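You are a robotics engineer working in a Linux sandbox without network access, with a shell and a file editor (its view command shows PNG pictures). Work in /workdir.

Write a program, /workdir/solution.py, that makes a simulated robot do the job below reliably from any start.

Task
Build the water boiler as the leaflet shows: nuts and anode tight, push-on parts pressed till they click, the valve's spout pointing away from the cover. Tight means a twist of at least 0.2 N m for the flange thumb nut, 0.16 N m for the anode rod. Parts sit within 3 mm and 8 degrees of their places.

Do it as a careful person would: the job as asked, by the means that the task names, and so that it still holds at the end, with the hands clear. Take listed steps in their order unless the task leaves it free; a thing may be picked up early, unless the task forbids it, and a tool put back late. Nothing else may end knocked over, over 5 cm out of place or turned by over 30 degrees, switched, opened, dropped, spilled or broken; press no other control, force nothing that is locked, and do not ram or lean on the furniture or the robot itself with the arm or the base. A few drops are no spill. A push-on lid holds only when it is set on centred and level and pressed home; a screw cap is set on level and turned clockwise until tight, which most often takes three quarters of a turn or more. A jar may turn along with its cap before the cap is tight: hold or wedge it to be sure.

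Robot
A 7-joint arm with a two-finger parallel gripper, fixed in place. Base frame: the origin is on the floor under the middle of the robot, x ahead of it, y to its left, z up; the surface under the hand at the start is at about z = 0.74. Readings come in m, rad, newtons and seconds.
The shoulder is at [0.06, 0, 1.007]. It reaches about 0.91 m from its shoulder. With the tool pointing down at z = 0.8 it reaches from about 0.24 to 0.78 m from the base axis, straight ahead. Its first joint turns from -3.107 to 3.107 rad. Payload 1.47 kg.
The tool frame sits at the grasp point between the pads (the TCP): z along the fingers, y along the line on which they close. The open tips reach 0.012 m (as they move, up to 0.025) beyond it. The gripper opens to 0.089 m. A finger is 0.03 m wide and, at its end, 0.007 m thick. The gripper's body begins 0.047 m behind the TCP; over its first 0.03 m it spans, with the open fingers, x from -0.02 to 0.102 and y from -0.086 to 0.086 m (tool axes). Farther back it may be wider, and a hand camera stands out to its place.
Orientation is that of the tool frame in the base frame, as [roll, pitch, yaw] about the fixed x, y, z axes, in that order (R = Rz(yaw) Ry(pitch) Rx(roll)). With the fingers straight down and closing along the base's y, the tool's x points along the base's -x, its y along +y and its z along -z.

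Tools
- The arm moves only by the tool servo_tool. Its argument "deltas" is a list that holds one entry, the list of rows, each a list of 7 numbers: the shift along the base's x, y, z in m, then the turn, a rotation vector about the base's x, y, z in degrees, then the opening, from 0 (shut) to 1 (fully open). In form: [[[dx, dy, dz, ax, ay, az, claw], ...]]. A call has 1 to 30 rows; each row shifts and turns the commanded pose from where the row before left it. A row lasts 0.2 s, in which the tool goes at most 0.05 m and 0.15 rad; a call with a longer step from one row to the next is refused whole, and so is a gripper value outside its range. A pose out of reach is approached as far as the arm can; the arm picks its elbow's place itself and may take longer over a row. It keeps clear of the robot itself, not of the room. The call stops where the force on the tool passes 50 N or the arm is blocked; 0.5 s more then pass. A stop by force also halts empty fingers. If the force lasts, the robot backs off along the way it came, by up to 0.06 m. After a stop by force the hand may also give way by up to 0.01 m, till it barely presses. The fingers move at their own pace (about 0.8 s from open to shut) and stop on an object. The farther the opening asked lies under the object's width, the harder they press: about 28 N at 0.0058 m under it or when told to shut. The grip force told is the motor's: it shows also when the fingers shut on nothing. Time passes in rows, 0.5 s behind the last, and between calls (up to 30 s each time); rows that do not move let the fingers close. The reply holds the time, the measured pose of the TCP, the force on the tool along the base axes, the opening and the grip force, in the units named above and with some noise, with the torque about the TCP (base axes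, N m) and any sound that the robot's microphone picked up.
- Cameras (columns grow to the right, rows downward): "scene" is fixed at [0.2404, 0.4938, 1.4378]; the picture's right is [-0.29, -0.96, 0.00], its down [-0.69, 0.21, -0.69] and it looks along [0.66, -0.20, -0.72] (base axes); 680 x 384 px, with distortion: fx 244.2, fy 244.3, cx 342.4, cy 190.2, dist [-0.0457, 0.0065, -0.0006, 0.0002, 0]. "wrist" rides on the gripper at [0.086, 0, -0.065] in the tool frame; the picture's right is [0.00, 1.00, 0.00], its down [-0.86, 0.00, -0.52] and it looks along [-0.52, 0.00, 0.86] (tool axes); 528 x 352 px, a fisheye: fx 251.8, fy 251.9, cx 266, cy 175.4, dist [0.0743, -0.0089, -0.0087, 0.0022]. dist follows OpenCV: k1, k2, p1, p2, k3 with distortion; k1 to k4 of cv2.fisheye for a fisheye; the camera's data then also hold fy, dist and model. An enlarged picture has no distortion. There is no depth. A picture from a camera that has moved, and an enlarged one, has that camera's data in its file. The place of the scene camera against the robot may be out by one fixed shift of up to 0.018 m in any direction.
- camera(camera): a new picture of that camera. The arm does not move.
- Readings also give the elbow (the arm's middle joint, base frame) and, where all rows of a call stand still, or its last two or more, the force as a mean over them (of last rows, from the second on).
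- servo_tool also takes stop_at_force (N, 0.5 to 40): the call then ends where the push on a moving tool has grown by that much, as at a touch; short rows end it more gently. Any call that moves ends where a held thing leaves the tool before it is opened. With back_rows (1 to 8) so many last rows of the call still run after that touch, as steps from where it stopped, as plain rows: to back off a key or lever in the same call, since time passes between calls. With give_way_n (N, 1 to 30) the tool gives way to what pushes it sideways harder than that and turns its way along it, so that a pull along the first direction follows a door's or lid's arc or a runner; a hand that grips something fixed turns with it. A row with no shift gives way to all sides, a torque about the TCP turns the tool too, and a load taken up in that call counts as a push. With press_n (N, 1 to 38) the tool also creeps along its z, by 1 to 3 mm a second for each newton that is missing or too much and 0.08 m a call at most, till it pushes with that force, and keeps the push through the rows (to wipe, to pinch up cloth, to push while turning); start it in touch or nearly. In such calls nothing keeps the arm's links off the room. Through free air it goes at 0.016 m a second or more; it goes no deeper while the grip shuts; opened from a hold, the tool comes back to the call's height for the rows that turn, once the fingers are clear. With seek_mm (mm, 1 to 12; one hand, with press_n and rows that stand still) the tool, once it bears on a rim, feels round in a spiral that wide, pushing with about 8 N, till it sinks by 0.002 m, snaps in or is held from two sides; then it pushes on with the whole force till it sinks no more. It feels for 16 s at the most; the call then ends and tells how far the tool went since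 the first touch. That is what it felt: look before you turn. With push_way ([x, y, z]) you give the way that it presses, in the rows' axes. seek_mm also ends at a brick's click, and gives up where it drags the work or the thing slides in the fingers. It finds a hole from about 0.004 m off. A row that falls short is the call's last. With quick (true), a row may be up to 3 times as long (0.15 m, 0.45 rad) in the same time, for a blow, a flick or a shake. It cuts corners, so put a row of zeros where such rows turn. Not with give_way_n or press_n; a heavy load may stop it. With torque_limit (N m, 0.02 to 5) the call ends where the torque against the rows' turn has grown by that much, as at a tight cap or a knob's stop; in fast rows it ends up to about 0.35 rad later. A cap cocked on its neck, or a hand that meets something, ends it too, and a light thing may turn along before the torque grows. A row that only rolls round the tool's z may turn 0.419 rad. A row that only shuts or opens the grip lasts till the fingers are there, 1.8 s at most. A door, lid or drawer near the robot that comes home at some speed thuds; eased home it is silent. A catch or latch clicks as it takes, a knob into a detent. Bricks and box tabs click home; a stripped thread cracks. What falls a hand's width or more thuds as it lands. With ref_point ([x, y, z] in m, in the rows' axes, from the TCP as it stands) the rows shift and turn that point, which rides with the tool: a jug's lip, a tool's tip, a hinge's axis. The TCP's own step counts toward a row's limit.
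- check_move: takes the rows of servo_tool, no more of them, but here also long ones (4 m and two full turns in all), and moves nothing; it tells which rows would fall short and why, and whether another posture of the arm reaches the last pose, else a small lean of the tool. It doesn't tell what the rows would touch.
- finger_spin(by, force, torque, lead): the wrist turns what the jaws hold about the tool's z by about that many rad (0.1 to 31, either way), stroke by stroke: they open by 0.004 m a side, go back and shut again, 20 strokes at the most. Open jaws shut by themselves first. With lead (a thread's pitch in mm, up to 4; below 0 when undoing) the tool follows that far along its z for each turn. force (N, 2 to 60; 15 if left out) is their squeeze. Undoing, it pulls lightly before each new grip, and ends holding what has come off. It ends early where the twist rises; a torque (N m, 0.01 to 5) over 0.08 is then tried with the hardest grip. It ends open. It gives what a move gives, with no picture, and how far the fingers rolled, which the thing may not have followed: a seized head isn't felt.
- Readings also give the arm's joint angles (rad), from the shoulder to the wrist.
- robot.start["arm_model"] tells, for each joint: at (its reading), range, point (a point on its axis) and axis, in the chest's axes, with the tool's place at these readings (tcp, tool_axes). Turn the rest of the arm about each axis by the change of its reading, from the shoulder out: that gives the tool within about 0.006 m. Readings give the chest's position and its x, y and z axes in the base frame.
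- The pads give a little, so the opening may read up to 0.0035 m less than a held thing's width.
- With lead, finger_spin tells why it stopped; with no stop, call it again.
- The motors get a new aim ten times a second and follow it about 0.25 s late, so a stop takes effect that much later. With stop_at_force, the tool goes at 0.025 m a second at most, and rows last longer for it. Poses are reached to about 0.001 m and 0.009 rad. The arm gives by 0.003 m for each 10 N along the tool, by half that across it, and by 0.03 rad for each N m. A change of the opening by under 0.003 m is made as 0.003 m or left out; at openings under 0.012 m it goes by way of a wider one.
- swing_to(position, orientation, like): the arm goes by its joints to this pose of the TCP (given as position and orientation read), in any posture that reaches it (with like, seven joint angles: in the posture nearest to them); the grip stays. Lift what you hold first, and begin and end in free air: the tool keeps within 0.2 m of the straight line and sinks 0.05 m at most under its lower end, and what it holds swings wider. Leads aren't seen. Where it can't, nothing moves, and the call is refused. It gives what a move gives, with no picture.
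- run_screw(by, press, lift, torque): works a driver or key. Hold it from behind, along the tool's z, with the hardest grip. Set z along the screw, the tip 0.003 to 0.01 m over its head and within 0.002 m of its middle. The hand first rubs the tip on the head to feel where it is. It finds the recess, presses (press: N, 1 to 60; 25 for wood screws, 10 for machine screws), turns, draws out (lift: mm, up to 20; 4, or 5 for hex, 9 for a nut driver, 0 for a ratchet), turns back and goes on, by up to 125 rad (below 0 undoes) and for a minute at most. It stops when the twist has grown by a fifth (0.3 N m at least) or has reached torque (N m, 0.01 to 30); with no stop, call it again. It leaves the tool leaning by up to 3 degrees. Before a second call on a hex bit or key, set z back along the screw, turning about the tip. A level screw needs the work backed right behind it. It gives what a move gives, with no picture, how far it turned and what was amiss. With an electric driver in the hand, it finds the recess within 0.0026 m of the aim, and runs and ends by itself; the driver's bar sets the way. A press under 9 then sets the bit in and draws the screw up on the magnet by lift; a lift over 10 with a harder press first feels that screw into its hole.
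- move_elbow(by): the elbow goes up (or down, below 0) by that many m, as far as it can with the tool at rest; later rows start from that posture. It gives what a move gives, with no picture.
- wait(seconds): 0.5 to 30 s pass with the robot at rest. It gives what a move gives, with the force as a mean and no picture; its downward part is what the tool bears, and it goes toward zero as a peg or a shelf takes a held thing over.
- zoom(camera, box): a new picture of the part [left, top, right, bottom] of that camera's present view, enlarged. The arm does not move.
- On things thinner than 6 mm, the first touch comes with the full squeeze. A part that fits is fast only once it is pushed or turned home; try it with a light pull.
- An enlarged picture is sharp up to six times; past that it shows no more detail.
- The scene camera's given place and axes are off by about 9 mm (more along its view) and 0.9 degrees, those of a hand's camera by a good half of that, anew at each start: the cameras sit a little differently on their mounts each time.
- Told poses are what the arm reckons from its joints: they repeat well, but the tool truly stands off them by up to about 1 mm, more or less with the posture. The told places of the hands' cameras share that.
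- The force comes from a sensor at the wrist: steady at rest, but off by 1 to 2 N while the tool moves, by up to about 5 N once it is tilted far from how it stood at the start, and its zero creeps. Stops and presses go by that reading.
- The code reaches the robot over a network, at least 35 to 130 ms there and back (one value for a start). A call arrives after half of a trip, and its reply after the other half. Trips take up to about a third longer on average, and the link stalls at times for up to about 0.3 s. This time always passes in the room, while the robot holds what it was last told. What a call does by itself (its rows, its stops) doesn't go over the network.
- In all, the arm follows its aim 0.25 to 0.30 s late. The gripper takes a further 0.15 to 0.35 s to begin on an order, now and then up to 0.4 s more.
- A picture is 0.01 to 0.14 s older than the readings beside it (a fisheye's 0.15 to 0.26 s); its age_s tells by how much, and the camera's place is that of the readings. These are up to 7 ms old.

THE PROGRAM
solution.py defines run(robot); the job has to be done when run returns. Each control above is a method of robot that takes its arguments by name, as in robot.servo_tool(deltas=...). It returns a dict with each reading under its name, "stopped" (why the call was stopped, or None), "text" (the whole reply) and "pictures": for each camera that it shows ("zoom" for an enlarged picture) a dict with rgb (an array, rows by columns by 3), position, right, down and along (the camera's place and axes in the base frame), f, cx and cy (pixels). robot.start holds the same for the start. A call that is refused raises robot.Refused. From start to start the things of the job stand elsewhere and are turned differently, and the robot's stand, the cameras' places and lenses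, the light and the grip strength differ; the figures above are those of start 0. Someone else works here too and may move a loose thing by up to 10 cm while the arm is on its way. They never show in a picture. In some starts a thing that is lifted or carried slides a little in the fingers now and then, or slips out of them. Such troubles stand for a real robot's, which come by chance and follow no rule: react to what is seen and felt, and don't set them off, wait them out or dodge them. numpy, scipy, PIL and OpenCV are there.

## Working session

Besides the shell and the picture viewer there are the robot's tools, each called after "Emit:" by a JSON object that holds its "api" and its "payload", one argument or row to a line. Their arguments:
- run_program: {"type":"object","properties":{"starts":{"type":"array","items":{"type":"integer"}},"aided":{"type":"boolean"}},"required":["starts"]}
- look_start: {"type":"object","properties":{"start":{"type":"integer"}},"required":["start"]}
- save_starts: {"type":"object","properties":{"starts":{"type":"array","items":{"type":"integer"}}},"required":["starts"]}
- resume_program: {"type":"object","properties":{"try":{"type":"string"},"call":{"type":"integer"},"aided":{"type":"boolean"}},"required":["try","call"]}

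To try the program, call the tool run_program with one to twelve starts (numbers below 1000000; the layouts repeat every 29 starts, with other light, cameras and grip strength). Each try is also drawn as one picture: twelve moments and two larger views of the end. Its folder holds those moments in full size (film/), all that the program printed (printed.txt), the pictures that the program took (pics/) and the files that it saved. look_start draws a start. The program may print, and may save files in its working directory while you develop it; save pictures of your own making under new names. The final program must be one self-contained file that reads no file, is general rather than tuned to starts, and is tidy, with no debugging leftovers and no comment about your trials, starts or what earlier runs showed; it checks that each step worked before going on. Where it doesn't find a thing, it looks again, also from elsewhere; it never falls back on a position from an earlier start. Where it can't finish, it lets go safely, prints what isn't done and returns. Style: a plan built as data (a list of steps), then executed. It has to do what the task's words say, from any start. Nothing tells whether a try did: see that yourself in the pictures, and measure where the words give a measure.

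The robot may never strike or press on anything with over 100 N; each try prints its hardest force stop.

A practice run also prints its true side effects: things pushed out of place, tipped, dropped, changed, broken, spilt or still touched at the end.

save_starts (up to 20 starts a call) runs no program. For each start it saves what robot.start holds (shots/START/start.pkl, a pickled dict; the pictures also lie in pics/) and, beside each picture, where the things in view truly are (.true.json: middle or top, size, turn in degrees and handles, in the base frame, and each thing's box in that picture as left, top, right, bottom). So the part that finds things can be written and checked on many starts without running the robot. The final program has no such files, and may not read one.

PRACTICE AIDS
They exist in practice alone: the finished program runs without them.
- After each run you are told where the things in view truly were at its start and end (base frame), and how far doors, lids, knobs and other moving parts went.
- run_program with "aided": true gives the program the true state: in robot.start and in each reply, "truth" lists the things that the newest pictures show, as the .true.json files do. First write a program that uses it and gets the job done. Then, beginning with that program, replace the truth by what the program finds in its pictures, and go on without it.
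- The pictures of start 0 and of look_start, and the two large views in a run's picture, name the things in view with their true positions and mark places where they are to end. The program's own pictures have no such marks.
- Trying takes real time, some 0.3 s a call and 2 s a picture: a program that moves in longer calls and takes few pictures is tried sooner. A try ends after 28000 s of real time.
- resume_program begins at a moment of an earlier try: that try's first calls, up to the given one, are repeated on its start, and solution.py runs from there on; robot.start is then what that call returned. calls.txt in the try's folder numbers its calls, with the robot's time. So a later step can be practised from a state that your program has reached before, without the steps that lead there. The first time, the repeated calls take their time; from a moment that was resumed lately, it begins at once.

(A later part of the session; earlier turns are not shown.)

View /workdir/v/a.png

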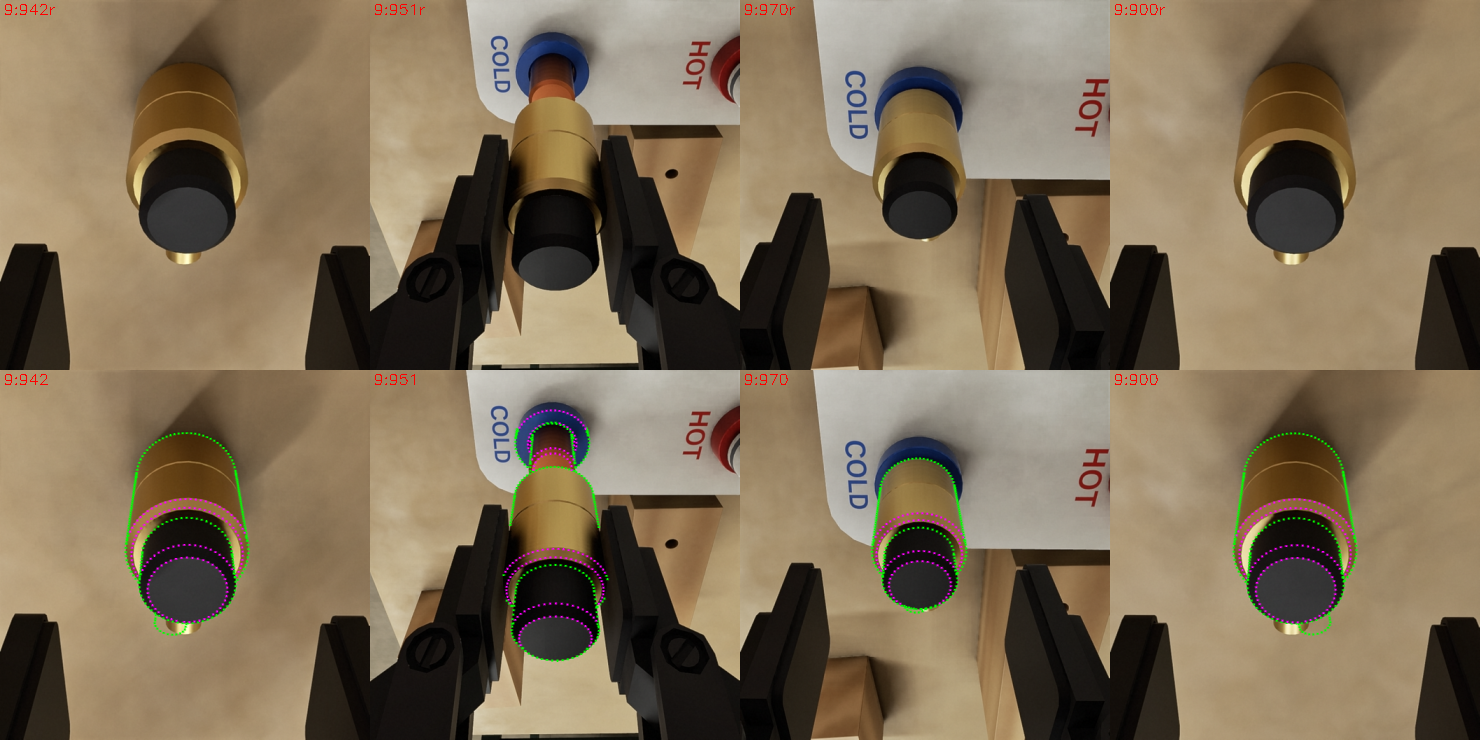

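```bash
cd /workdir && python3 - <<'E'
import json
d=json.load(open('shots/4/pics/000_scene.true.json'))
l=d if isinstance(d,list) else d.get('things',d)
for t in l:
    if t['name'] in('anode rod','safety valve','thermostat knob','heating element'): print(t)
print([t['name'] for t in l])
E
./lg.sh 019 14 "=== knob" | grep -v "stops so far" | cut -c1-170 | head -24
```

```text
{'name': 'heating element', 'centre': [0.615, 0.06, 0.794], 'size': [0.112, 0.112, 0.094], 'yaw': -68.0, 'tilt': 0, 'foot_top_z': [0.746, 0.841], 'box': [287, 33, 334, 72]}
{'name': 'thermostat knob', 'centre': [0.099, 0.464, 0.749], 'size': [0.034, 0.034, 0.018], 'yaw': -117.0, 'tilt': 0, 'foot_top_z': [0.74, 0.758], 'box': [477, 231, 494, 247]}
['boiler tank', 'flange gasket', 'heating element', 'insulating bush', 'insulating bush', 'insulating bush', 'insulating bush', 'red pipe collar', 'blue pipe collar', 'flange thumb nut', 'flange thumb nut', 'flange thumb nut', 'flange thumb nut', 'rod thermostat', 'terminal cover', 'thermostat knob']
=== knob [665] t 1795.6 cpu 101
 take[670] knob at [0.435 0.235 0.749] tilt 0 lean 0 0 roll 0.0 cost 0.6 w 34.2 50.2 grip [ 0. -0. 27.] truth d[-1. 1. -0.] tilt 0 yaw 21.0 z [0, 18]
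 fit[674] take knob d [-0.6 -0.4 0.6] [ 0. 0. -0.] 0.89
 held w 0.0336 17.1 f [ 0. 0.3 -0.8] q [ 0.55 0.25 0.02 2.35 -0.01 0.54 -0.13]
TROUBLE[680] the knob is not in the fingers ['attempt', 'insert', 'travel', 'glide', 'check_hold']
knob: the knob is not in the fingers.
 [682] sv {} f [0.2, 0.4, -0.8] w 0.0888 0.0 | heard: thud 
 take[685] knob at [0.561 0.287 0.749] tilt 0 lean 0 0 roll 0.0 cost 0.6 w 34.2 50.2 grip [-0. -0. 27.] truth d[-1. 0. -0.] tilt 180 yaw -158.0 z [0, 18]
 fit[689] take knob d [-1.5 -0.5 2. ] [0. 0. 0.] 0.89
 held w 0.0336 17.3 f [ 0. 0.2 -0.8] q [ 0.51 0.6 0.01 1.79 -0.01 0.75 0. ]
 fit[698] look_at_held knob d [-0.5 -0.5 2.1] [0.1 0.5 0.2] 0.73
 fit[699] look_at_tank tank d [-0.7 -0. -0.3] [ 0. -0.1 0. ] 0.9
 fit[699] look_at_tank tank d [-0.7 -0. -0.3] [ 0. -0.2 0. ] 0.89
 fit[698] sight gasket d [ 0.1 -0. -0.1] [-0. 0. 0.] 0.67
 [701] sv {'stop_at_force': 5} f [0.0, 0.3, -0.1] w 0.0336 17.2 | stopped in row 3 touch
 foot [-69.7 -0.5 192.4]
 [702] sv {'stop_at_force': 5} f [0.1, 0.3, -0.3] w 0.0336 17.0 | stopped in row 2 touch
 foot [-69.8 -0.1 192.3]
 [703] sv {'press_n': 8, 'seek_mm': 3} f [-0.4, -3.1, 7.7] w 0.0336 16.5 | went: [-0.0027, -0.0001, -0.0001] 
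 nudge [-0.1 -0.6 3.9] -> [ 1.1 -0.3 2.7] z 956.9
 [705] sv {'stop_at_force': 5} f [0.1, 0.4, -0.5] w 0.0336 16.2 | stopped in row 2 touch
 foot [-71. -3.6 192.5]
 [706] sv {'press_n': 8, 'seek_mm': 3} f [1.5, -2.9, 8.2] w 0.0336 17.0 | went: [-0.003, -0.0006, -0.0001] 
 nudge [ 0.3 -0.6 4.1] -> [ 0.3 -1. 4.2] z 956.9
```

```bash
cd /workdir && python3 ov.py 4 0.7 019:14:674r,689r,698r,685r && echo ok
```

```text
ok
```

View /workdir/v/a.png

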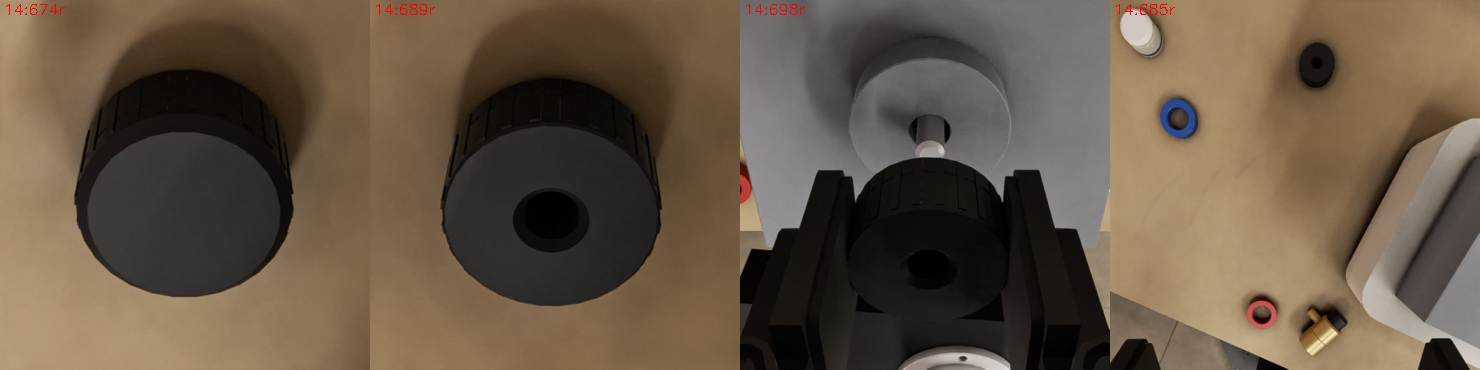

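```bash
cd /workdir && ./lg.sh 019 11 "=== valve" | grep -v "stops so far" | cut -c1-200 | head -16; python3 - <<'E'
exec(open('dev.py').read())
D,picture=recs('019',11)
for t in D['trace'][-22:]: print(t[0],t[2][:3,3].round(3),t[3].round(2))
print([(k,p[:3,3].round(2)) for k,p,tr in D['things']])
E
```

```text
=== valve [856] t 2058.4 cpu 135
 take[862] valve at [0.392 0.504 0.751] tilt 89 lean -30 59 roll 0.17 cost 5.0 w 30.0 46.0 grip [-7. -0. 30.1] 
 fit[866] take valve d [ 1.2 0. -0.4] [ 0.9 -14.1 -0.4] 0.79
 held w 0.0285 26.3 f [ 0. -1.3 2.2] q [ 1.01 0.99 0.22 1.1 -0.57 1.5 -0.3 ]
 fit[876] look_at_held valve d [-2.2 0.6 -1.2] [ 0. -0.2 1.7] 0.29
 fit[876] look_at_held valve d [ 0.7 -1.2 -1.2] [ 9.9 8. -1.1] 0.53
 fit[876] look_at_held valve d [ 2.1 -2.8 -2. ] [-7.5 -7.4 0.7] 0.62
 fit[876] look_at_held valve d [-0.4 -0.2 -5.2] [6.7 5.7 1.6] 0.25
 fit[876] look_at_held valve d [-1.2 -0.4 0.1] [-12.5 -10.4 3.1] 0.35
 fit[876] look_at_held valve d [ 0.2 -1.7 5.9] [ 3.6 3.1 -1.1] 0.27
 fit[876] look_at_held valve d [ 1.5 -2.5 5.5] [ 9. 7.3 -5.5] 0.22
 fit[876] look_at_held valve d [ 0.5 1. -2.9] [7. 5.8 0.4] 0.22
 [878] sv {'stop_at_force': 4} f [0.5, -0.4, -2.0] w 0.0285 26.7 | stopped in row 3 touch
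 foot [-21.4 497.4 8.9]
 release[878] foot [-21.4 497.4 8.9] tilt 0.1 f [ 0.5 -0.4 -2. ] 
TROUBLE[880] no free way was found ['attempt', 'fetch', 'locate', 'view_from_above', 'travel']
867 [0.395 0.497 0.822] [ 1.01  0.94  0.22  1.09 -0.56  1.56 -0.33]
868 [0.394 0.496 0.775] [ 1.01  1.    0.22  1.11 -0.57  1.48 -0.3 ]
869 [0.395 0.496 0.776] [ 1.01  1.    0.21  1.1  -0.57  1.48 -0.3 ]
870 [0.395 0.496 0.776] [ 1.01  1.    0.21  1.1  -0.57  1.48 -0.3 ]
871 [0.395 0.497 0.786] [ 1.01  0.99  0.22  1.1  -0.57  1.5  -0.3 ]
872 [0.394 0.497 0.824] [ 1.01  0.93  0.22  1.09 -0.56  1.56 -0.33]
873 [0.366 0.498 0.813] [ 1.5   1.13 -0.33  1.01 -0.52  1.66  2.25]
874 [0.366 0.497 0.795] [ 1.5   1.16 -0.33  1.   -0.51  1.64  2.27]
875 [0.366 0.497 0.794] [ 1.5   1.16 -0.33  1.   -0.51  1.64  2.27]
877 [0.363 0.5   0.775] [ 1.51  1.48 -0.4   0.61 -0.58  1.87  2.2 ]
878 [0.363 0.5   0.766] [ 1.49  1.52 -0.4   0.54 -0.57  1.89  2.19]
879 [0.364 0.5   0.767] [ 1.5   1.51 -0.4   0.56 -0.57  1.88  2.2 ]
880 [0.363 0.5   0.816] [ 1.54  1.34 -0.4   0.75 -0.59  1.85  2.19]
881 [0.363 0.499 0.857] [ 1.55  1.25 -0.42  0.81 -0.61  1.87  2.15]
882 [0.363 0.499 0.896] [ 1.57  1.18 -0.43  0.84 -0.63  1.89  2.11]
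883 [0.363 0.5   0.936] [ 1.58  1.13 -0.45  0.83 -0.65  1.92  2.06]
884 [0.364 0.5   0.976] [ 1.58  1.1  -0.47  0.79 -0.67  1.97  1.99]
885 [0.364 0.499 1.016] [ 1.57  1.09 -0.49  0.71 -0.69  2.02  1.91]
886 [0.363 0.499 1.056] [ 1.54  1.12 -0.52  0.54 -0.71  2.1   1.8 ]
887 [0.363 0.498 1.081] [ 1.53  1.17 -0.62  0.4  -0.67  2.14  1.7 ]
888 [0.362 0.497 1.09 ] [ 1.56  1.18 -0.77  0.41 -0.55  2.12  1.66]
889 [0.362 0.496 1.099] [ 1.57  1.18 -0.89  0.4  -0.46  2.11  1.62]
[('tank', array([ 0.44, -0.01,  0.74])), ('leaflet', array([0.71, 0.06, 0.74])), ('rack', array([ 0.52, -0.27,  0.74])), ('stand', array([ 0.34, -0.42,  0.74])), ('valve', array([0.38, 0.48, 0.74]))]
```

```bash
cd /workdir && python3 ov.py 3 0.9 019:11:862r,866,876 && echo ok
```

```text
ok
```

View /workdir/v/a.png

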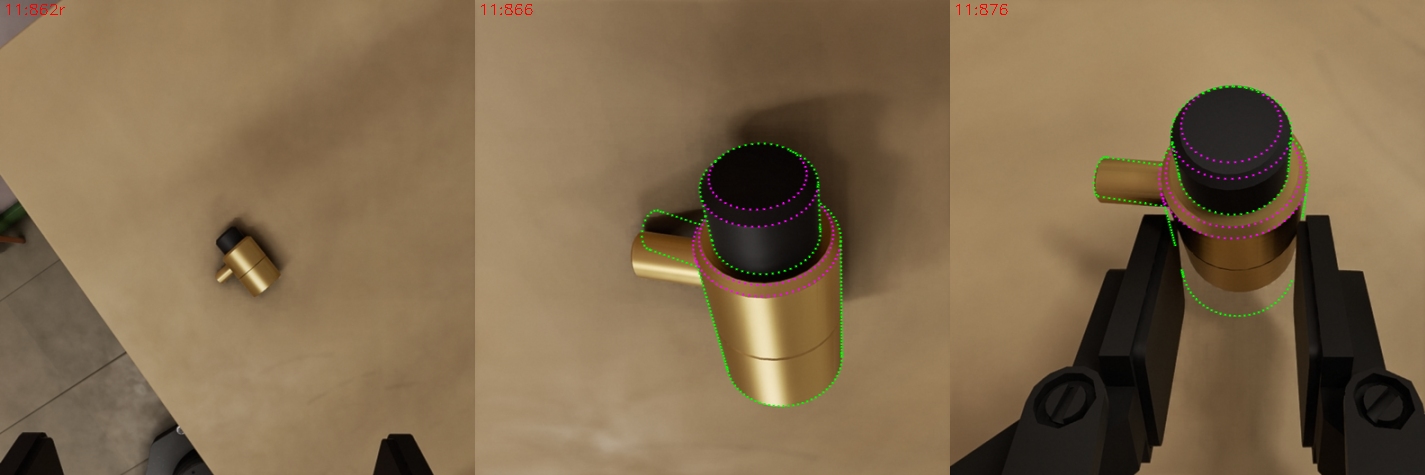

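```bash
cd /workdir && ./lg.sh 019 20 "=== valve" "did not click" | grep -v "stops so far" | grep -E "nudge|foot|sv|TROUB" | cut -c1-130 | tail -52; for s in 8 12 15 16 17 19 27; do echo -n "$s: "; ./lg.sh 019 $s "=== valve" | grep -B1 snap | head -1; done
```

```text
 [854] sv {'stop_at_force': 4} f [0.2, 1.3, 0.8] w 0.0299 20.0 | stopped in row 5 touch
 foot [ 87.3 453.5 -0.3]
 release[854] foot [ 87.3 453.5 -0.3] tilt 0.2 f [0.2 1.3 0.8] 
 [876] sv {'stop_at_force': 5} f [0.8, 1.6, 0.5] w 0.0299 19.3 | stopped in row 5 touch
 foot [122.4 -50.4 125.7]
 [877] sv {'stop_at_force': 5} f [0.6, 1.8, 0.5] w 0.0299 18.8 | stopped in row 3 touch
 foot [122.8 -50.3 124.9]
 [878] sv {'press_n': 8, 'seek_mm': 3} f [0.6, 1.0, 0.8] w 0.0299 19.5 | went: [0.0, 0.0006, -0.006] / stopped in row 10: it sank 
 foot [122.5 -50.1 119. ]
 [879] sv {'stop_at_force': 5} f [1.3, 1.2, 0.3] w 0.0299 19.2 | stopped in row 2 touch
 foot [122.8 -50.2 118.7]
 nudge [ 0.3 -0. -2.5] -> [-1.3 0.1 5.4] z 905.6
 nudge [-0.3 0. -2.5] -> [-3. 0.3 9. ] z 905.6
 nudge [-0.6 0.1 -2.5] -> [-3.5 0. 13.1] z 905.5
 nudge [-0.7 0. -2.5] -> [-2.8 0.5 15.7] z 905.1
 nudge [-0.6 0.1 -2.5] -> [-4.8 0.8 19.3] z 905.0
 nudge [-1. 0.2 -2.5] -> [-3.1 0.2 20.8] z 903.4
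 nudge [-0.6 0. -2.5] -> [-2.4 0.7 23.7] z 903.0
 nudge [-0.5 0.1 -2.5] -> [-3.4 0.9 25.8] z 902.2
 nudge [-0.7 0.2 -2.5] -> [ 1.6 -0.5 15. ] z 893.4
 nudge [ 4.6 -0.7 6.8] -> [-2.1 0.3 6.9] z 893.4
 nudge [-0.4 0.1 3.1] -> [0. 0.1 1.9] z 893.4
 release[890] foot [122.6 -50. 106.5] tilt 0.5 f [0. 1.5 1. ] 
 [897] sv {'stop_at_force': 5} f [0.1, 2.0, 1.3] w 0.022 27.7 | stopped in row 8 touch
 nudge [-0. 0.1 -2.5] -> [-0.9 0.1 4.3] z 941.6
 nudge [-0.2 0. -2.5] -> [-0.4 0. 7.1] z 940.8
 nudge [-0.1 0. -2.5] -> [0.5 0.5 9.4] z 939.9
 nudge [ 0.1 0.1 -2.5] -> [-1.3 0.6 13.1] z 939.6
 nudge [-0.3 0.1 -2.5] -> [-1. 0.3 15.7] z 939.4
 nudge [-0.2 0.1 -2.5] -> [-2.1 0.2 17.5] z 937.4
 nudge [-0.4 0. -2.5] -> [-4.1 0.3 20.7] z 937.4
 nudge [-0.8 0.1 -2.5] -> [-3.7 1. 24.2] z 937.1
 nudge [-0.7 0.2 -2.5] -> [-3.9 1. 25.3] z 935.7
 nudge [-0.8 0.2 -2.5] -> [-4.2 0.5 29. ] z 935.7
 nudge [-0.8 0.1 -2.4] -> [-2.2 1.1 30.6] z 935.2
 nudge [-0.4 0.2 -2.1] -> [-2. 0.3 21.5] z 926.3
 nudge [ 4.7 -1.2 9.7] -> [-4.4 0.7 9. ] z 926.3
 nudge [-0.9 0.1 4.1] -> [2.5 0.5 1.4] z 926.3
TROUBLE[911] the valve did not click ['build', 'persist', '<lambda>', 'attempt', 'press_home']
8:  nudge [-0.3 0. -2.5] -> [-0.8 -0.1 22.1] z 938.0
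12:  nudge [-0.7 -0.1 -1.4] -> [-5.3 -0.3 37.5] z 938.4
15:  nudge [-0.8 0.5 -2.5] -> [-5.5 1.8 28.3] z 938.1
16:  nudge [-0.1 0.2 -2.5] -> [-0.2 1.3 20. ] z 939.0
17:  nudge [-0.1 0.1 -2.5] -> [-0.1 0.4 22. ] z 938.3
19:  nudge [-0.9 0.1 -2.5] -> [-3.3 0.8 24.6] z 904.4
27:  nudge [-0.2 0.1 -2.5] -> [ 0.1 0.5 16.4] z 938.7
```

```bash
cd /workdir && cp -r src src_019
cat > src/62_study.py <<'E'
# ---------------------------------------------------------------- things that have tumbled

PALETTE = list(COLOURS)
WAYS = np.array([np.sqrt(1 - z * z) * level(2.39996 * k) + z * UP for k, z in enumerate(np.linspace(-0.996, 0.996, 250))])


@functools.lru_cache(maxsize=None)
def aspects(shape):
    """For each of the ways: points spread over what is seen of a shape from there, their colours, and the area seen."""
    axis, step = np.linspace(-1.1 * shape.reach, 1.1 * shape.reach, 60, retstep=True)
    screen, points, colours, areas = np.array(list(itertools.product(axis, axis, [0]))), [], [], []
    for way in WAYS:
        eye = shape.middle + (0.15 + 2 * shape.reach) * way
        rays = unit(shape.middle + apply(turn(*swing_onto(UP, way)), screen) - eye)
        far, which = shape.cast(np.eye(4), eye, rays)
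        hits = np.flatnonzero(which >= 0)
        picked = hits[np.linspace(0, len(hits) - 1, 160).astype(int)]
        points.append(eye + rays[picked] * far[picked, None])
        colours.append([PALETTE.index(shape.solids[k].colour) for k in which[picked]])
        areas.append(len(hits) * step ** 2)
    return np.array(points), np.array(colours), np.array(areas)


class Surprise:
    """For each colour, how much likelier it makes the pixels of a picture than the known things do."""

    def __init__(self, picture, known, area):
        likeness, size = picture.likeness, picture.likeness["table"].shape
        self.picture, self.rays = picture, picture.rays(2 * np.moveaxis(np.indices(size)[::-1], 0, -1))
        self.far = (TABLE_Z - picture.eye[2]) / np.minimum(self.rays[..., 2], -1e-3)
        cells = cell_of(picture.eye + self.rays * self.far[..., None])
        colours = np.where(area[cells[..., 0], cells[..., 1]], "table", "anything")
        for shape, pose in [(hand_at(picture.width).shape, picture.tool), *known]:
            far, which = (values.reshape(size) for values in shape.cast(pose, picture.eye, self.rays.reshape(-1, 3)))
            painted = "anything" if shape is SHAPES["leaflet"] else np.array([s.colour for s in shape.solids])[which]
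            colours, self.far = np.where(far < self.far, painted, colours), np.minimum(far, self.far)
        expected = np.max([cv2.dilate(np.uint8(colours == colour), np.ones((5, 5), np.uint8)) * likeness.get(colour, 255)
                           for colour in np.unique(colours)], axis=0)
        self.gains = np.log((np.float32([likeness[colour] for colour in PALETTE]) + 50) / (np.float32(expected) + 30))
        self.gains[:, ~np.isin(colours, PALETTE)] = 0

    def gain(self, shape, rotations, origins):
        """How much likelier the picture is with the shape at each of many poses."""
        points, colours, areas = aspects(shape)
        eyes = np.einsum("kij,ki->kj", rotations, self.picture.eye - origins) - shape.middle
        ways = (eyes @ WAYS.T).argmax(1)
        points = points[ways] @ rotations.transpose(0, 2, 1) + origins[:, None]
        pixels = self.picture.project(points)
        seen = self.picture.holds(pixels)
        columns, rows = np.moveaxis(np.rint(pixels / 2).astype(int) * seen[..., None], -1, 0)
        seen &= norm(points - self.picture.eye) < self.far[rows, columns] + 2 * MM
        return (self.gains[colours[ways], rows, columns] * seen).mean(1) * areas[ways] / areas.mean()

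    def spots(self, shape):
        """Points round which much of a shape's colours shows, each with the share of it that does."""
        _, colours, areas = aspects(shape)
        pixel = 2 * np.median(self.far) / self.picture.f
        window, shown = (int(2 * shape.reach / pixel) | 1,) * 2, 0.0
        for colour, count in zip(*np.unique(colours, return_counts=True)):
            fresh = cv2.morphologyEx(np.float32(self.gains[colour] > 1), cv2.MORPH_OPEN, np.ones((3, 3), np.uint8))
            amount = cv2.boxFilter(fresh, -1, window, normalize=False, borderType=cv2.BORDER_CONSTANT) * pixel ** 2 / areas.mean()
            shown = shown + np.sqrt(np.clip(amount * colours.size / count, 0, 1)) * count / colours.size
        shown = cv2.GaussianBlur(shown ** 2, (0, 0), window[0] / 6)
        peaks = np.argwhere((shown > 0.15) & (shown == ndimage.maximum_filter(shown, window)))
        return [(shown[row, column], self.picture.eye + self.rays[row, column] * (self.far[row, column] - shape.reach / 2))
                for row, column in peaks]


def hunt(surprises, shape, centre, relief):
    """Lets many random poses climb toward what the pictures show; returns the best few that differ."""
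    chance, skin = np.random.default_rng(0), (shape.skin - shape.middle)[::len(shape.skin) // 150 + 1]

    def judge(rotations, middles):
        points = skin @ rotations.transpose(0, 2, 1) + middles[:, None]
        middles[:, 2] += np.maximum(TABLE_Z - points[..., 2].min(1), -np.maximum(relief.room(points, 4).min(1) - 2 * MM, 0))
        return sum(s.gain(shape, rotations, middles - rotations @ shape.middle) for s in surprises)

    rotations = Rotation.random(800, 0).as_matrix()
    middles = centre + chance.normal(0, 0.01 + 0.15 * shape.reach, (800, 3))
    worth = judge(rotations, middles)
    for count, size in zip(np.geomspace(300, 40, 60).astype(int), np.geomspace(0.3, 0.02, 60)):
        kept = np.argsort(-worth)[:count]
        rotations, middles, worth = rotations[kept], middles[kept], worth[kept]
        steps = chance.normal(0, size, (count, 6)) * (chance.random((count, 6)) < 0.6)
        turned, shifted = rotations @ Rotation.from_rotvec(steps[:, :3] * [1.5, 1.5, 4]).as_matrix(), middles + 0.7 * shape.reach * steps[:, 3:]
        new_worth = judge(turned, shifted)
        better = new_worth > worth
        rotations[better], middles[better], worth[better] = turned[better], shifted[better], new_worth[better]
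    poses = []
    for k in np.argsort(-worth):
        if all(angle_between(rotations[k][:, 2], pose[:3, 2]) > 25 * DEG for pose in poses):
            poses.append(pose_of(middles[k] - rotations[k] @ shape.middle, rotations[k]))
    return poses[:3]


def end_over_end(shape, pose):
    return pose @ turn_about(shape.middle * UP, (np.pi, 0, 0))


def plumbed(shape, pose):
    """The pose with its axis made vertical if it nearly is."""
    swing = swing_onto(pose[:3, 2], np.copysign(UP, pose[2, 2]))
    return turn_about(apply(pose, shape.middle), swing) @ pose if norm(swing) < 5 * DEG else pose


def appraise(surprises, shape, pose, others):
    """How well pictures from several sides bear a pose out: a worth to rank poses by, and a trust."""
    pictures, worth, borne, borders = [s.picture for s in surprises], 0.0, 0.0, 0.0
    for surprise, picture in zip(surprises, pictures):
        seen = fit_shape([picture], shape, pose, (0.5, 0.5, 0.5, 0.5, 0.5, 0.5), others=others)[0]
        outline = Outline(picture, shape, seen, 4, others, 5000)
        girth = 2 * np.sqrt(np.pi * aspects(shape)[2].mean()) / outline.gap
        offset, strength = outline.nearest(1.0)
        support = (np.abs(offset) < 1.5) * strength
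        worth += (support - 0.4).sum() / girth + 0.5 * surprise.gain(shape, seen[None, :3, :3], seen[None, :3, 3])[0]
        borne, borders = borne + support[outline.border].sum(), borders + max(outline.border.sum(), 0.3 * girth)
    return worth / len(pictures), trust_from(borne / borders, colour_match(pictures, shape, pose, others))


def find_pose(surprises, shape, seeds, others, relief):
    """The pose of a shape that may lie in any way near the first of some likely poses, and the trust in it."""
    pictures, found = [s.picture for s in surprises], hunt(surprises, shape, apply(seeds[0], shape.middle), relief)
    swing = min(3 * MM / shape.reach / DEG, 7)
    guesses = [*seeds, *found, *(end_over_end(shape, pose) for pose in (seeds[0], *found[:2]))]
    poses = [plumbed(shape, fit_shape(pictures, shape, pose, (2.5, 2.5, 3, swing, swing, 3), pose, others)[0]) for pose in guesses]
    verdicts = [appraise(surprises, shape, pose, others) for pose in poses]
    return poses[verdicts.index(max(verdicts))], max(verdicts)[1]


def spout_turn(picture, pose):
    """By how much the spout of an upright valve, seen from above, stands off the x axis of a pose."""
    probes = np.array(list(itertools.product(np.arange(20, 29), np.arange(-8, 8.1, 0.5), [31.5]))) * MM
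    signs, yaws = np.where(np.abs(probes[:, 1]) < 4.4 * MM, 1, -1), np.arange(-180, 180, 0.5) * DEG
    pixels = picture.project([apply(pose @ turn(z=yaw), probes) for yaw in yaws])
    shown = ndimage.gaussian_filter1d(sample(np.float32(picture.likeness["brass"]), pixels / 2) @ signs, 4, mode="wrap")
    return yaws[shown.argmax()]


E
python3 - <<'E'
from ed import *
sub('src/10_solids.py',('''def hole(radius''','''def cup(colour, bore, depth, radius, high, bevel):
    """A cap that is open at its foot; its mouth and its top are bevelled by the two sizes of bevel."""
    return Lathe(colour, [(0, depth), (bore, depth), (bore, bevel[0]), (bore + bevel[0], 0), (radius, 0),
                          (radius, high - bevel[1]), (radius - bevel[1], high), (0, high)])


def hole(radius'''))
sub('src/20_parts.py',
 ('Shape(rod("green", 19, 0, 26, None, (0, 1.8)))','Shape(cup("green", 15.3, 23, 19, 26, (1.5, 1.8)))'),
 ('Shape(rod("black", 17.1, 0, 18, None, (0, 2.7)))','Shape(cup("black", 4, 11, 17.1, 18, (1.8, 2.7)))'),
 ('Shape(rod("white", 15.1, 0, 26, None, (0, 3)))','Shape(cup("white", 10.3, 19, 15.1, 26, (2, 3)))'))
sub('src/30_fit.py',('''        middle = apply(pose, shape.middle)
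        size = picture.pixel_size(middle)
        edges = shape.edges(pose, picture.eye, max(3 * size, shape.reach / 60))
''','''        self.gap = max(3 * picture.pixel_size(apply(pose, shape.middle)), shape.reach / 60)
        edges = shape.edges(pose, picture.eye, self.gap)
'''),('''def camera_pose(data):''','''def trust_from(share, colour):
    """How sure a find is, from the share of its borders that is borne out and from its colour match."""
    return share * np.sqrt(min(1, colour / 0.6))


def camera_pose(data):'''))
sub('src/60_find.py',('''    roll = 12 if lies and thing.kind == "valve" else 0
''','''    swing *= lies or thing.kind != "valve"   # the spout's edges are easily mistaken for those of its shadow
'''),('(slack, slack, rise, roll, 3 * lies, swing)','(slack, slack, rise, 0, 3 * lies, swing)'),
('share * np.sqrt(min(1, colour_match(pictures, shape, pose, others) / 0.6))','trust_from(share, colour_match(pictures, shape, pose, others))'),
('''    def guesses(self, thing, rest, floor, area, count):
        """The likeliest poses in the area of a thing that lies in some way at height floor, each with its score."""''',
'''    def guesses(self, thing, rest, area, count):
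        """The likeliest poses in the area of a thing that lies in some way, each with its score."""'''),
('floor + patch.height','TABLE_Z + patch.height'),('standing_at(*place_of(cells[best]), floor, yaws[k])','standing_at(*place_of(cells[best]), yaw=yaws[k])'))

sub('src/65_scene.py',('''    misses: list''','''    disturbed: bool = False                      # whether it may have turned over unseen
    misses: list'''),
('''        return apply(self.pose, self.shape.skin)

''','''        return apply(self.pose, self.shape.skin)

    @property
    def is_doubtful(self):
        return self.kind in PARTS and (self.disturbed or self.trust < SURE or is_toppled(self.kind, self.pose))

'''),
('''        self.tank = self.things[0]
''','''        self.tank, self.mirages = self.things[0], []   # mirages: points at which a closer look found nothing
'''),
('''"""Takes all that lies beyond the table's far sides as wall''','''"""Takes all that lies well beyond the table's far sides as wall'''),
('''        self.ground = np.where(cells_inside(opened), TABLE_Z / MM, 1500).astype(np.int16)
''','''        beyond = distance_to_zero(1 - cells_inside(opened))
        self.ground = np.select([beyond > 0.2, beyond > 0], [1500, TABLE_Z / MM + 30], TABLE_Z / MM).astype(np.int16)
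'''))
swap('src/65_scene.py','    def floors(self','    def is_taken','')
swap('src/65_scene.py','    def offers(self','    def free_spots','''    def is_worth_a_look(self, point):
        return norm((point - self.shoulder)[:2]) < 1.0 and all(norm((point - mirage)[:2]) > 0.03 for mirage in self.mirages)

    def offers(self, view, thing, count):
        """Poses at which the pictures show a lost thing, each with its trust, the likeliest first."""
        guesses = [guess for rest in RESTS[thing.kind] for guess in view.guesses(thing, rest, self.area, count)
                   if thing.kind not in PARTS or self.is_worth_a_look(apply(guess[1], thing.shape.middle))]
        slack, best = 3 + min(thing.shape.reach / MM / 20, 7), max([0] + [score for score, _ in guesses])
        fits = [measure(view.pictures, thing, pose, self.solids(), slack) for score, pose in guesses if score > 0.45 * best]
        return sorted(fits, key=lambda fit: 0.2 * is_toppled(thing.kind, fit[0]) - fit[1])

    def search(self, pictures):
        """Looks for the lost things in pictures taken from above; the surest finds are booked first."""
        view, offers = TopView(pictures), {}
        for shape, pose in self.solids():
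            view.explain(shape, pose)
        for choosy, kind in itertools.product((True, False), STOCK):
            lost = [thing for thing in self.of_kind(kind) if not thing.trust]
            key = kind, len(self.solids())
            if lost and key not in offers:
                offers[key] = self.offers(view, lost[0], len(lost) + 2)
            for pose, trust in offers.get(key, []):
                doubtful = SHAPES[kind].reach < 0.08 and (trust < SURE or is_toppled(kind, pose))
                if lost and trust > FAIR and not (choosy and doubtful) and not self.is_taken(lost[0], pose):
                    lost.sort(key=lambda t: 1 if t.pose is None else norm(t.pose[:3, 3] - pose[:3, 3]))
                    thing = lost.pop(0)
                    thing.pose, thing.trust, thing.disturbed = pose, trust, thing.pose is not None
                    view.explain(thing.shape, pose)

    def refresh(self, pictures):
        """Checks the things in pictures from above, and looks for those that have gone."""
        gone = []
        for thing in (thing for thing in self.things if thing.trust):
            showing = [p for p in pictures if p.sees(thing.skin[::7], self.solids(thing)).mean() > 0.75]
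            if showing:
                pose, trust = measure(showing, thing, thing.pose, self.solids(thing), 3)
                if trust < max(0.4, 0.7 * thing.trust):
                    gone.append(thing)
                elif thing.shape.reach < 0.1 or norm(pose[:3, 3] - thing.pose[:3, 3]) > 5 * MM:
                    thing.pose = pose
        for thing in gone:
            thing.trust = 0.0
        self.search(pictures)

    def surprises(self, pictures, thing):
        return [Surprise(picture, self.solids(thing), self.inland > 0) for picture in pictures]

    def suspect(self, pictures, thing):
        """Books a lost part, with little trust, at the likeliest spot where its colours are not accounted for."""
        spots = [spot for surprise in self.surprises(pictures, thing) for spot in surprise.spots(thing.shape)
                 if self.is_worth_a_look(spot[1])]
        if spots:
            thing.pose, thing.trust = shift(*max(spots, key=lambda spot: spot[0])[1] - thing.shape.middle), 0.1

''')
sub('src/75_pilot.py',('UPRIGHT, TABLE_Z, scene.area, 3','UPRIGHT, scene.area, 3'),
('''(140, 0, 0.24)]
''','''(140, 0, 0.24)]
STUDY_VIEWS = [(-135, 42), (-45, 42), (0, 0), (45, 42), (135, 42)]
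'''),
('''        return poses, heights.mean() + 0.3 * abs(bulge) + 5 * excess.max()''','''        return poses, heights.mean() + 0.3 * abs(bulge) + 5 * excess[1:].max()'''))
swap('src/75_pilot.py','    def locate(self',None,'''    def view_closely(self, thing, yaw, slope):
        """A picture of a thing from about this side and this far from straight above (both in degrees), or None."""
        arm, relief, sights = self.arm, self.scene.relief(), self.scene.relief(thing)
        arm.opening = FULL_OPENING
        for share, turned, far in itertools.product((1, 0.55), (0, 25, -25) if slope else (0, 60, -60, 120, -120), (1, 1.3, 1.7)):
            side = self.polar(thing.middle)[1] + (yaw + turned) * DEG
            eye = thing.middle + far * (0.15 + 2 * thing.shape.reach) * unit(UP + np.tan(share * slope * DEG) * level(side))
            tool = shift(*eye) @ hand_down(side, 0 if slope else TILE_LEAN) @ shift(*-arm.mount[:3, 3])
            joints, hand = arm.kinematics.solve(tool), hand_at(FULL_OPENING)
            if (joints is not None and relief.room(apply(tool, np.vstack([hand.tips, hand.rest])), 20).min() > 0.025
                    and not sights.hides(thing.middle + 0.5 * thing.shape.reach * UP, eye)):
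                self.travel(tool)
                arm.rows([STILL])
                return arm.look(ball(thing.middle, thing.shape.reach + 0.05))
        return None

    def study(self, thing, *seeds):
        """Looks from all sides at where a thing seems to be and works out how it lies; returns whether it is there."""
        scene = self.scene
        pictures = [picture for picture in (self.view_closely(thing, *view) for view in STUDY_VIEWS) if picture]
        thing.trust = 0.0
        if pictures:
            others, relief = scene.solids(thing), Relief(scene.ground, scene.solids(thing))
            pose, trust = find_pose(scene.surprises(pictures, thing), thing.shape, [thing.pose, *seeds], others, relief)
            if trust > FAIR:
                thing.pose, thing.trust, thing.disturbed = pose, trust, False
        return thing.trust > 0

    def glimpses(self, thing):
        """Lists of pictures that may show a thing: of where it was last seen, of round about, and of all the table."""
        if thing.pose is not None:
            last = thing.middle
            ways = [level(self.polar(last)[1] + angle * DEG) for angle in (45, 135, 225, 315)]
            views = [(last, 0)] + [(last + 0.06 * way, 0.08 * way) for way in ways] + [(last + 0.22 * way, 0) for way in ways]
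            yield from ([picture] for picture in (self.view_from_above(point, aside=aside) for point, aside in views) if picture)
        yield self.sweep(12 * DEG)

    def locate(self, thing):
        """Finds out where a thing is now and how it lies; returns whether it was found."""
        scene, last = self.scene, thing.pose
        scene.mirages = []
        for pictures in self.glimpses(thing):
            scene.refresh(pictures)
            for _ in range(2 + len(pictures) // 4):
                if not thing.trust and thing.kind in PARTS:
                    scene.suspect(pictures, thing)
                if not thing.trust:
                    break
                if not thing.is_doubtful or self.study(thing):
                    return True
                scene.mirages.append(thing.middle)
                scene.search(pictures)
        thing.pose, thing.trust = last, 0.0
        return False


''')
sub('src/70_plan.py',('"element": [2]','"element": [1, 2]'),
('''        above = (grip @ inverse(self.thing.pose))[:3, 2]
        passing = np.vstack([wide.fingers[::3] + lift * above for lift in (0, 0.012, 0.025)])
        return (shape.distance(grip, shut.fingers).min() > -0.6 * MM and shape.distance(grip, passing).min() > 1.8 * MM
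                and shape.distance(grip, np.vstack([shut.rest, wide.rest])).min() > 4 * MM)
''','''        lifts = np.array([lift * (grip @ inverse(pose))[:3, 2] for pose in (self.thing.pose, self.targets[0])
                          for lift in np.arange(0, 0.02 + shape.reach, 0.012)])[:, None]
        return (shape.distance(grip, shut.fingers).min() > -0.6 * MM and shape.distance(grip, shut.rest).min() > 4 * MM
                and shape.distance(grip, wide.fingers[::3] + lifts).min() > 1.8 * MM
                and shape.distance(grip, wide.rest[::2] + lifts).min() > 4 * MM)
'''),('"""Whether the hand meets the part with nothing but its pads."""','"""Whether the hand meets the part with nothing but its pads, also on its way down to it and up from it."""'))
E
sed -n 1,5p src/80_build.py
```

```text
# ---------------------------------------------------------------- taking and setting down

SQUEEZE, GASKET_SQUEEZE = 0.008, 0.015
SQUEEZED_GASKET = Shape(tube("black", 21.65, 28.9, 0, 12, np.diag([1, 0.775, 1, 1]), (0.6, 1.9)))
EASY = 7   # the cost above which a part is rather moved first than taken as it lies
```

```bash
cd /workdir && python3 - <<'E'
from ed import *
p='src/80_build.py'
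sub(p,('''        thing.misses.append(thing.pose @ inverse(grasp.grip))
        arm.opening = grasp.opening
''','''        thing.misses.append(thing.pose @ inverse(grasp.grip))
        thing.disturbed, arm.opening = True, grasp.opening
'''),
('''        tries = [(0, (2, 1, 2.5, 0.5, 3 if self.held.kind in PEGS else 0.3, 3)), (0, (4, 1, 7, 0.5, 9, 5))]
        tries += [(swing, (4, 1, 5, 0.5, 9, 3)) for swing in (-20, 20, -40, 40, -60, -80)]
''','''        twist = 0.5 if self.held.kind == "valve" else 3
        tries = [(0, (2, 1, 2.5, 0.5, 3 if self.held.kind in PEGS else 0.3, twist)), (0, (4, 1, 7, 0.5, 9, 1.7 * twist))]
        tries += [(swing, (4, 1, 5, 0.5, 9, twist)) for swing in (-20, 20, -40, 40, -60, -80)]
'''),
('''    def lower(self''','''    def leave(self, thing):
        """Rises till the fingers are clear of a thing."""
        tips = apply(self.arm.pose, hand_at(self.arm.opening).tips)
        self.rise(max(0.04, thing.skin[:, 2].max() + 0.012 - tips[:, 2].min()))

    def lower(self'''),
('''@ target
        self.rise(0.05)''','''@ target
        self.leave(thing)'''),
('''        if thing.kind not in PEGS:
            for drop''','''        if thing.kind not in PEGS and tilt(thing.pose) < 125 * DEG:
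            for drop'''),
('HARDEST_PRESS = 41','HARDEST_PRESS = 45'),
('''            self.locate(thing)
            if thing.kind in EITHER''','''            if not self.locate(thing):
                self.uncover(thing)
            if thing.kind in EITHER'''),
('''                moved_away.append(next((t for t in sorted(gaps, key=gaps.get) if gaps[t] < 0.035 and self.restage(t)), None))
''','''                in_the_way = (t for t in sorted(gaps, key=gaps.get) if gaps[t] < 0.035)
                moved_away.append(next((t for t in in_the_way if self.locate(t) and self.restage(t)), None))
'''),
('''    def clear_round_tank(self''','''    def uncover(self, thing):
        """Looks for a missing part under the larger ones, beginning with those that seem to lie oddly."""
        larger = [t for t in self.scene.things if t.trust and t.kind in PARTS and t.shape.reach > thing.shape.reach]
        for other in sorted(larger, key=lambda t: t.trust + t.disturbed)[:3]:
            last, spot = thing.pose, other.middle
            if self.locate(other) and self.restage(other):
                thing.pose, thing.trust = standing_at(*spot[:2]), 0.0
                if self.locate(thing, 1):
                    return
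                thing.pose = last
        raise Trouble(f"the {thing.kind} was not found")

    def clear_round_tank(self'''),
('''(-30, 30)).best():
                    self.locate(thing)
''','''(-30, 30)).best() and self.locate(thing):
'''),
('''            before, tank = self.grip, self.sight(step)
            if norm(turn_between(before, self.grip))''','''            grip, tank = self.grip, self.sight(step)
            if norm(turn_between(grip, self.grip))'''),
('''thing.shape.solids[HANDLES.get(thing.kind, [0])[0]]
''','''head_of(thing.kind)
'''))
swap(p,'        lying = lying_frame(thing.pose).T','    def restage','''        judge = GraspPlanner(self.arm, self.scene.relief(thing), thing, [])
        for lying in lying_poses(thing):
            from_head = inverse(shift(*apply(lying, head_of(thing.kind).high * UP) + 0.03 * UP) @ hand_down(np.pi, 50 * DEG)) @ lying
            poses = [[standing_at(*spot, yaw=yaw) @ lying for yaw in spins] for spot in spots]
            costs = np.array([[judge.cost_at(pose, from_head, 0.05) + 0.1 * k for pose in row] for k, row in enumerate(poses)])
            for row in sorted(range(len(spots)), key=lambda row: costs[row].min()):
                yield [poses[row][k] for k in np.argsort(costs[row]) if costs[row, k] <= costs[row].min() + 0.7]

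''')
sub(p,('''class Handler(Pilot):''','''def lying_poses(thing):
    """The ways to lay a thing on its side that are nearest to how it lies now."""
    slopes = [slope for slope, _ in RESTS[thing.kind] if 45 < slope < 100]
    slope, roll = min(slopes, key=lambda s: abs(s * DEG - tilt(thing.pose))), heading(thing.pose[2, :2] * [-1, 1]) / DEG
    rolls = (roll, 90 * round(roll / 90)) if abs(thing.pose[2, 2]) < 0.95 else (90, -90, 180, 0)
    poses = [resting(thing.shape, (slope, roll)) for roll in rolls]
    return [pose for pose in poses if pose[2, 3] < min(p[2, 3] for p in poses) + 3 * MM]


class Handler(Pilot):'''))
swap(p,'    def inspect(self','    def screw','''    def looks_home(self, step, thing):
        """Looks from where the hand is whether a part sits as it should in the end."""
        tank, home = self.scene.tank, step.pose(step.home, self.turn_on_tank(step, thing.pose))
        self.arm.fingers(max(self.arm.opening, 0.05))
        seat = self.look_at_tank(step, [(thing.shape, thing.pose)])
        picture, others = self.arm.look(ball(thing.middle, thing.shape.reach + 0.025)), [(tank.shape, seat)]
        thing.pose, axes = seat @ home, turn(z=heading(thing.middle - picture.eye))
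        pose, share = fit_shape([picture], thing.shape, thing.pose, (0.02, 1, 5, 2, 2, 4), axes, others)
        trust = trust_from(share, colour_match([picture], thing.shape, pose, others))
        return trust > 0.3 and abs(pose[2, 3] - thing.pose[2, 3]) < 3 * MM and tilt(pose) < 6 * DEG

    def height_on_place(self, step, thing):
        """Studies a part that was last seen near its place; returns how high it sits there, or infinity if it does not."""
        tank = self.scene.tank

        def foot():
            return (inverse(tank.pose) @ thing.pose)[:3, 3] / MM

        if thing.pose is None or norm(foot()[:2] - step.place) > 20:
            return np.inf
        yaw = self.turn_on_tank(step, thing.pose)
        thing.pose, *seeds = (tank.pose @ step.pose(height, yaw) for height in (step.captive, step.entry, step.loose, step.home))
        is_on = self.study(thing, *seeds) and norm(foot()[:2] - step.place) < 6 and min(tilt(thing.pose), np.inf) < 8 * DEG
        return foot()[2] if is_on else np.inf

    def spout_error(self, step, thing):
        """Looks from above by how much the valve on its pipe is turned from where it should point."""
        picture = self.view_closely(thing, 0, 0)
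        if not picture:
            raise Trouble("the valve cannot be seen from above")
        pose = self.look_at_tank(step, [(thing.shape, thing.pose)]) @ step.pose(step.loose)
        pose = fit_shape([picture], Shape(*thing.shape.solids[:2]), pose, (1, 1, 3, 0, 0, 0))[0]
        error = spout_turn(picture, pose)
        thing.pose = pose @ turn(z=error)
        return error

    def align(self, step, thing):
        """Turns the valve by its cap till the spout points away from the cover."""
        arm, cap = self.arm, head_of(thing.kind)
        for _ in range(3):
            error = self.spout_error(step, thing)
            if abs(error) < 2.5 * DEG:
                return
            arm.move(self.come_over(thing, cap.high - 0.01, 2 * cap.radius + 0.012), step=0.005, stop_at_force=7)
            arm.fingers(2 * cap.radius - SQUEEZE)
            arm.move(arm.aim @ turn(z=error), free=False, torque_limit=0.3)
            arm.fingers(2 * cap.radius + RELEASE_GAP)
            self.leave(thing)

''')
swap(p,'    def is_on_place(self','    def build(self','''    def put_on(self, step, thing):
        """Takes a part to its place and lets it go there, pressing it home first where the grip is fit for that."""
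        if step.part == "cover":
            self.clear_round_tank(step)
        target = self.fetch(step, thing)
        self.arm.heard = ""
        entered = self.insert(step, target)
        if entered and step.fastening == "click" and not step.has_spout and tilt(self.arm.pose) > 155 * DEG:
            self.press()
        self.release()
        self.leave(thing)
        if not entered and not step.has_entered(self.height_on_place(step, thing)):
            raise Trouble(f"the {step.part} is caught on its way")

    def attempt(self, step, thing, afresh):
        """One go at a step. A part that is on its place already is left there, unless it is to be put on afresh."""
        scene = self.scene
        if not scene.tank.trust and not self.locate(scene.tank):
            raise Trouble("the tank was not found")
        if not step.has_entered(self.height_on_place(step, thing)) or afresh:
            self.put_on(step, thing)
        if step.has_spout:
            self.align(step, thing)
        if step.fastening == "screw":
            self.screw(step, thing)
            self.leave(thing)
        elif step.fastening == "click" and not self.has_clicked():
            self.press_home(step, thing)
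            self.leave(thing)
        if not self.looks_home(step, thing) and self.height_on_place(step, thing) > step.home + 3.5:
            raise Trouble(f"the {step.part} does not sit as it should")
        if step.has_spout and abs(self.spout_error(step, thing)) > 6 * DEG:
            raise Trouble("the spout does not point away from the cover")
        scene.things.remove(thing)
        scene.tank.shape = scene.tank.shape.joined(thing.shape, step.pose(step.home, self.turn_on_tank(step, thing.pose)))

    def persist(self, name, action):
        """Repeats an action till it goes through, or till the troubles get too many; returns whether it went through."""
        troubles = []
        while len(troubles) < ATTEMPTS and all(troubles.count(trouble) < SAME_TROUBLES for trouble in troubles):
            try:
                action(len(troubles))
                return True
            except Exception as trouble:
                print(f"{name}: {trouble}.")
                troubles.append(str(trouble))
                self.recover()
        return False

''')
sub(p,('lambda _: self.attempt(step, thing))','lambda count: self.attempt(step, thing, afresh=count % 3 == 2))'),
('ATTEMPTS = 8\n','ATTEMPTS, SAME_TROUBLES = 10, 5\n'),
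('''        is_on = self.study(thing, *seeds) and norm(foot()[:2] - step.place) < 6 and min(tilt(thing.pose), np.inf) < 8 * DEG
''','''        is_on = self.study(thing, *seeds) and norm(foot()[:2] - step.place) < 6 and tilt(thing.pose) < 8 * DEG
'''),
('''            if thing.kind in EITHER_WAY_UP and thing.pose[:3, 2] @ (UP - level(self.polar(thing.middle)[1]) / 2) < 0:
                thing.pose = thing.pose @ turn_about(thing.shape.middle, (np.pi, 0, 0))
''',''))
sub('src/75_pilot.py',('''            if trust > FAIR:
''','''            if thing.kind in EITHER_WAY_UP and pose[:3, 2] @ (UP - level(self.polar(thing.middle)[1]) / 2) < 0:
                pose = end_over_end(thing.shape, pose)
            if trust > FAIR:
'''))
sub('src/70_plan.py',('''    def has_entered(self''','''    @property
    def has_spout(self):
        return self.turns == 1

    def has_entered(self'''),
('''"red collar"}
''','''"red collar"}


def head_of(kind):
    """The topmost solid that a part is held by."""
    return SHAPES[kind].solids[HANDLES.get(kind, [0])[-1]]
'''))
sub('src/40_arm.py',('''        self.note(getattr(self.robot, control)(**arguments))
''','''        try:
            self.note(getattr(self.robot, control)(**arguments))
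        except self.robot.Refused as refusal:
            raise Trouble(f"{control} was refused ({refusal})") from refusal
'''),('''        except self.robot.Refused:
''','''        except Trouble:
'''))
E
cat > ex/t_study.py <<'E'
exec(open('dev.py').read())
D,picture=recs('019',14)
d='keep/019_start14'
P=[Picture(raw(pic(d,n)),D['told'],D['mount'],w,D['tint']) for n,w in((685,.0887),(689,.05))]
sc=Scene(np.array([.06,0,1.007])); sc.set_table(np.array([[.26,-1],[.26,1],[1.1,1],[1.1,-1]]))
left=list(D['things']); sc.things=[Thing(k,SHAPES[k],p,t) for k,p,t in left]
th=sc.of_kind('knob')[0]; th.trust=0
t=time.time(); S=sc.surprises(P,th); print(time.time()-t); t=time.time(); print(S[0].spots(th.shape)); print(time.time()-t)
sc.suspect(P[:1],th); t=time.time()
pose,trust=find_pose(S,th.shape,[th.pose],sc.solids(th),Relief(sc.ground,sc.solids(th))); print(time.time()-t,tilt(pose)/DEG,apply(pose,th.shape.middle),trust)
E
python3 ex/t_study.py
```

```text
0.35903501510620117
[(np.float64(0.9961905583039331), array([0.5616, 0.2878, 0.749 ])), (np.float64(0.8586958527691743), array([0.4776, 0.1282, 0.8491]))]
0.1549670696258545
1.6599955558776855 179.99988540334746 [0.56   0.2865 0.7486] 0.9193760110874368
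```

```bash
cd /workdir && python3 - <<'E'
from ed import *
sub('src/75_pilot.py',('''    def locate(self, thing):
        """Finds out where a thing is now and how it lies; returns whether it was found."""''','''    def locate(self, thing, patience=None):
        """Finds out, in so many glimpses at most, where a thing is now and how it lies; returns whether it was found."""'''),
('for pictures in self.glimpses(thing):','for pictures in itertools.islice(self.glimpses(thing), patience):'))
E
cat > ex/t_study.py <<'E'
exec(open('dev.py').read())
d='keep/017_start24'; D=pickle.load(open(d+'/rec.pkl','rb'))
ns=[int(os.path.basename(f).split('_')[0]) for f in sorted(glob.glob(d+'/pics/*_zoom.png'))]; ns=[n for n in ns if 150<=n<=172]; print(ns)
P=[Picture(raw(pic(d,n)),D['told'],D['mount'],.0887,D['tint']) for n in ns]
sc=Scene(np.array([.06,0,1.007])); sc.set_table(table_outline(TopView(P)))
sc.things=[Thing(k,SHAPES[k],p,t) for k,p,t in D['things']]
th=sc.of_kind('element')[0]; th.trust=0
t=time.time(); S=sc.surprises(P,th); print(time.time()-t); t=time.time(); [print(s.spots(th.shape)) for s in S]; print(time.time()-t)
sc.suspect(P[:1],th); t=time.time()
pose,trust=find_pose(S,th.shape,[th.pose],sc.solids(th),Relief(sc.ground,sc.solids(th))); print(time.time()-t,tilt(pose)/DEG,apply(pose,th.shape.middle),trust)
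mont([draw(p,[(th.shape,pose)],1,sc.solids(th))[60:420,60:480] for p in P[:3]],'v/a.png',3)
E
python3 ex/t_study.py
```

```text
[155, 156, 162, 166]Traceback (most recent call last):
  File "/workdir/ex/t_study.py", line 4, in <module>
    P=[Picture(raw(pic(d,n)),D['told'],D['mount'],.0887,D['tint']) for n in ns]
                   ~~~^^^^^
  File "/workdir/mont.py", line 17, in pic
    return sorted(glob.glob(d+'/pics/*_zoom.png'),key=lambda f:int(os.path.basename(f).split('_')[0]))[z.index(n)]
                                                                                                       ~~~~~~~^^^
ValueError: 155 is not in list
```

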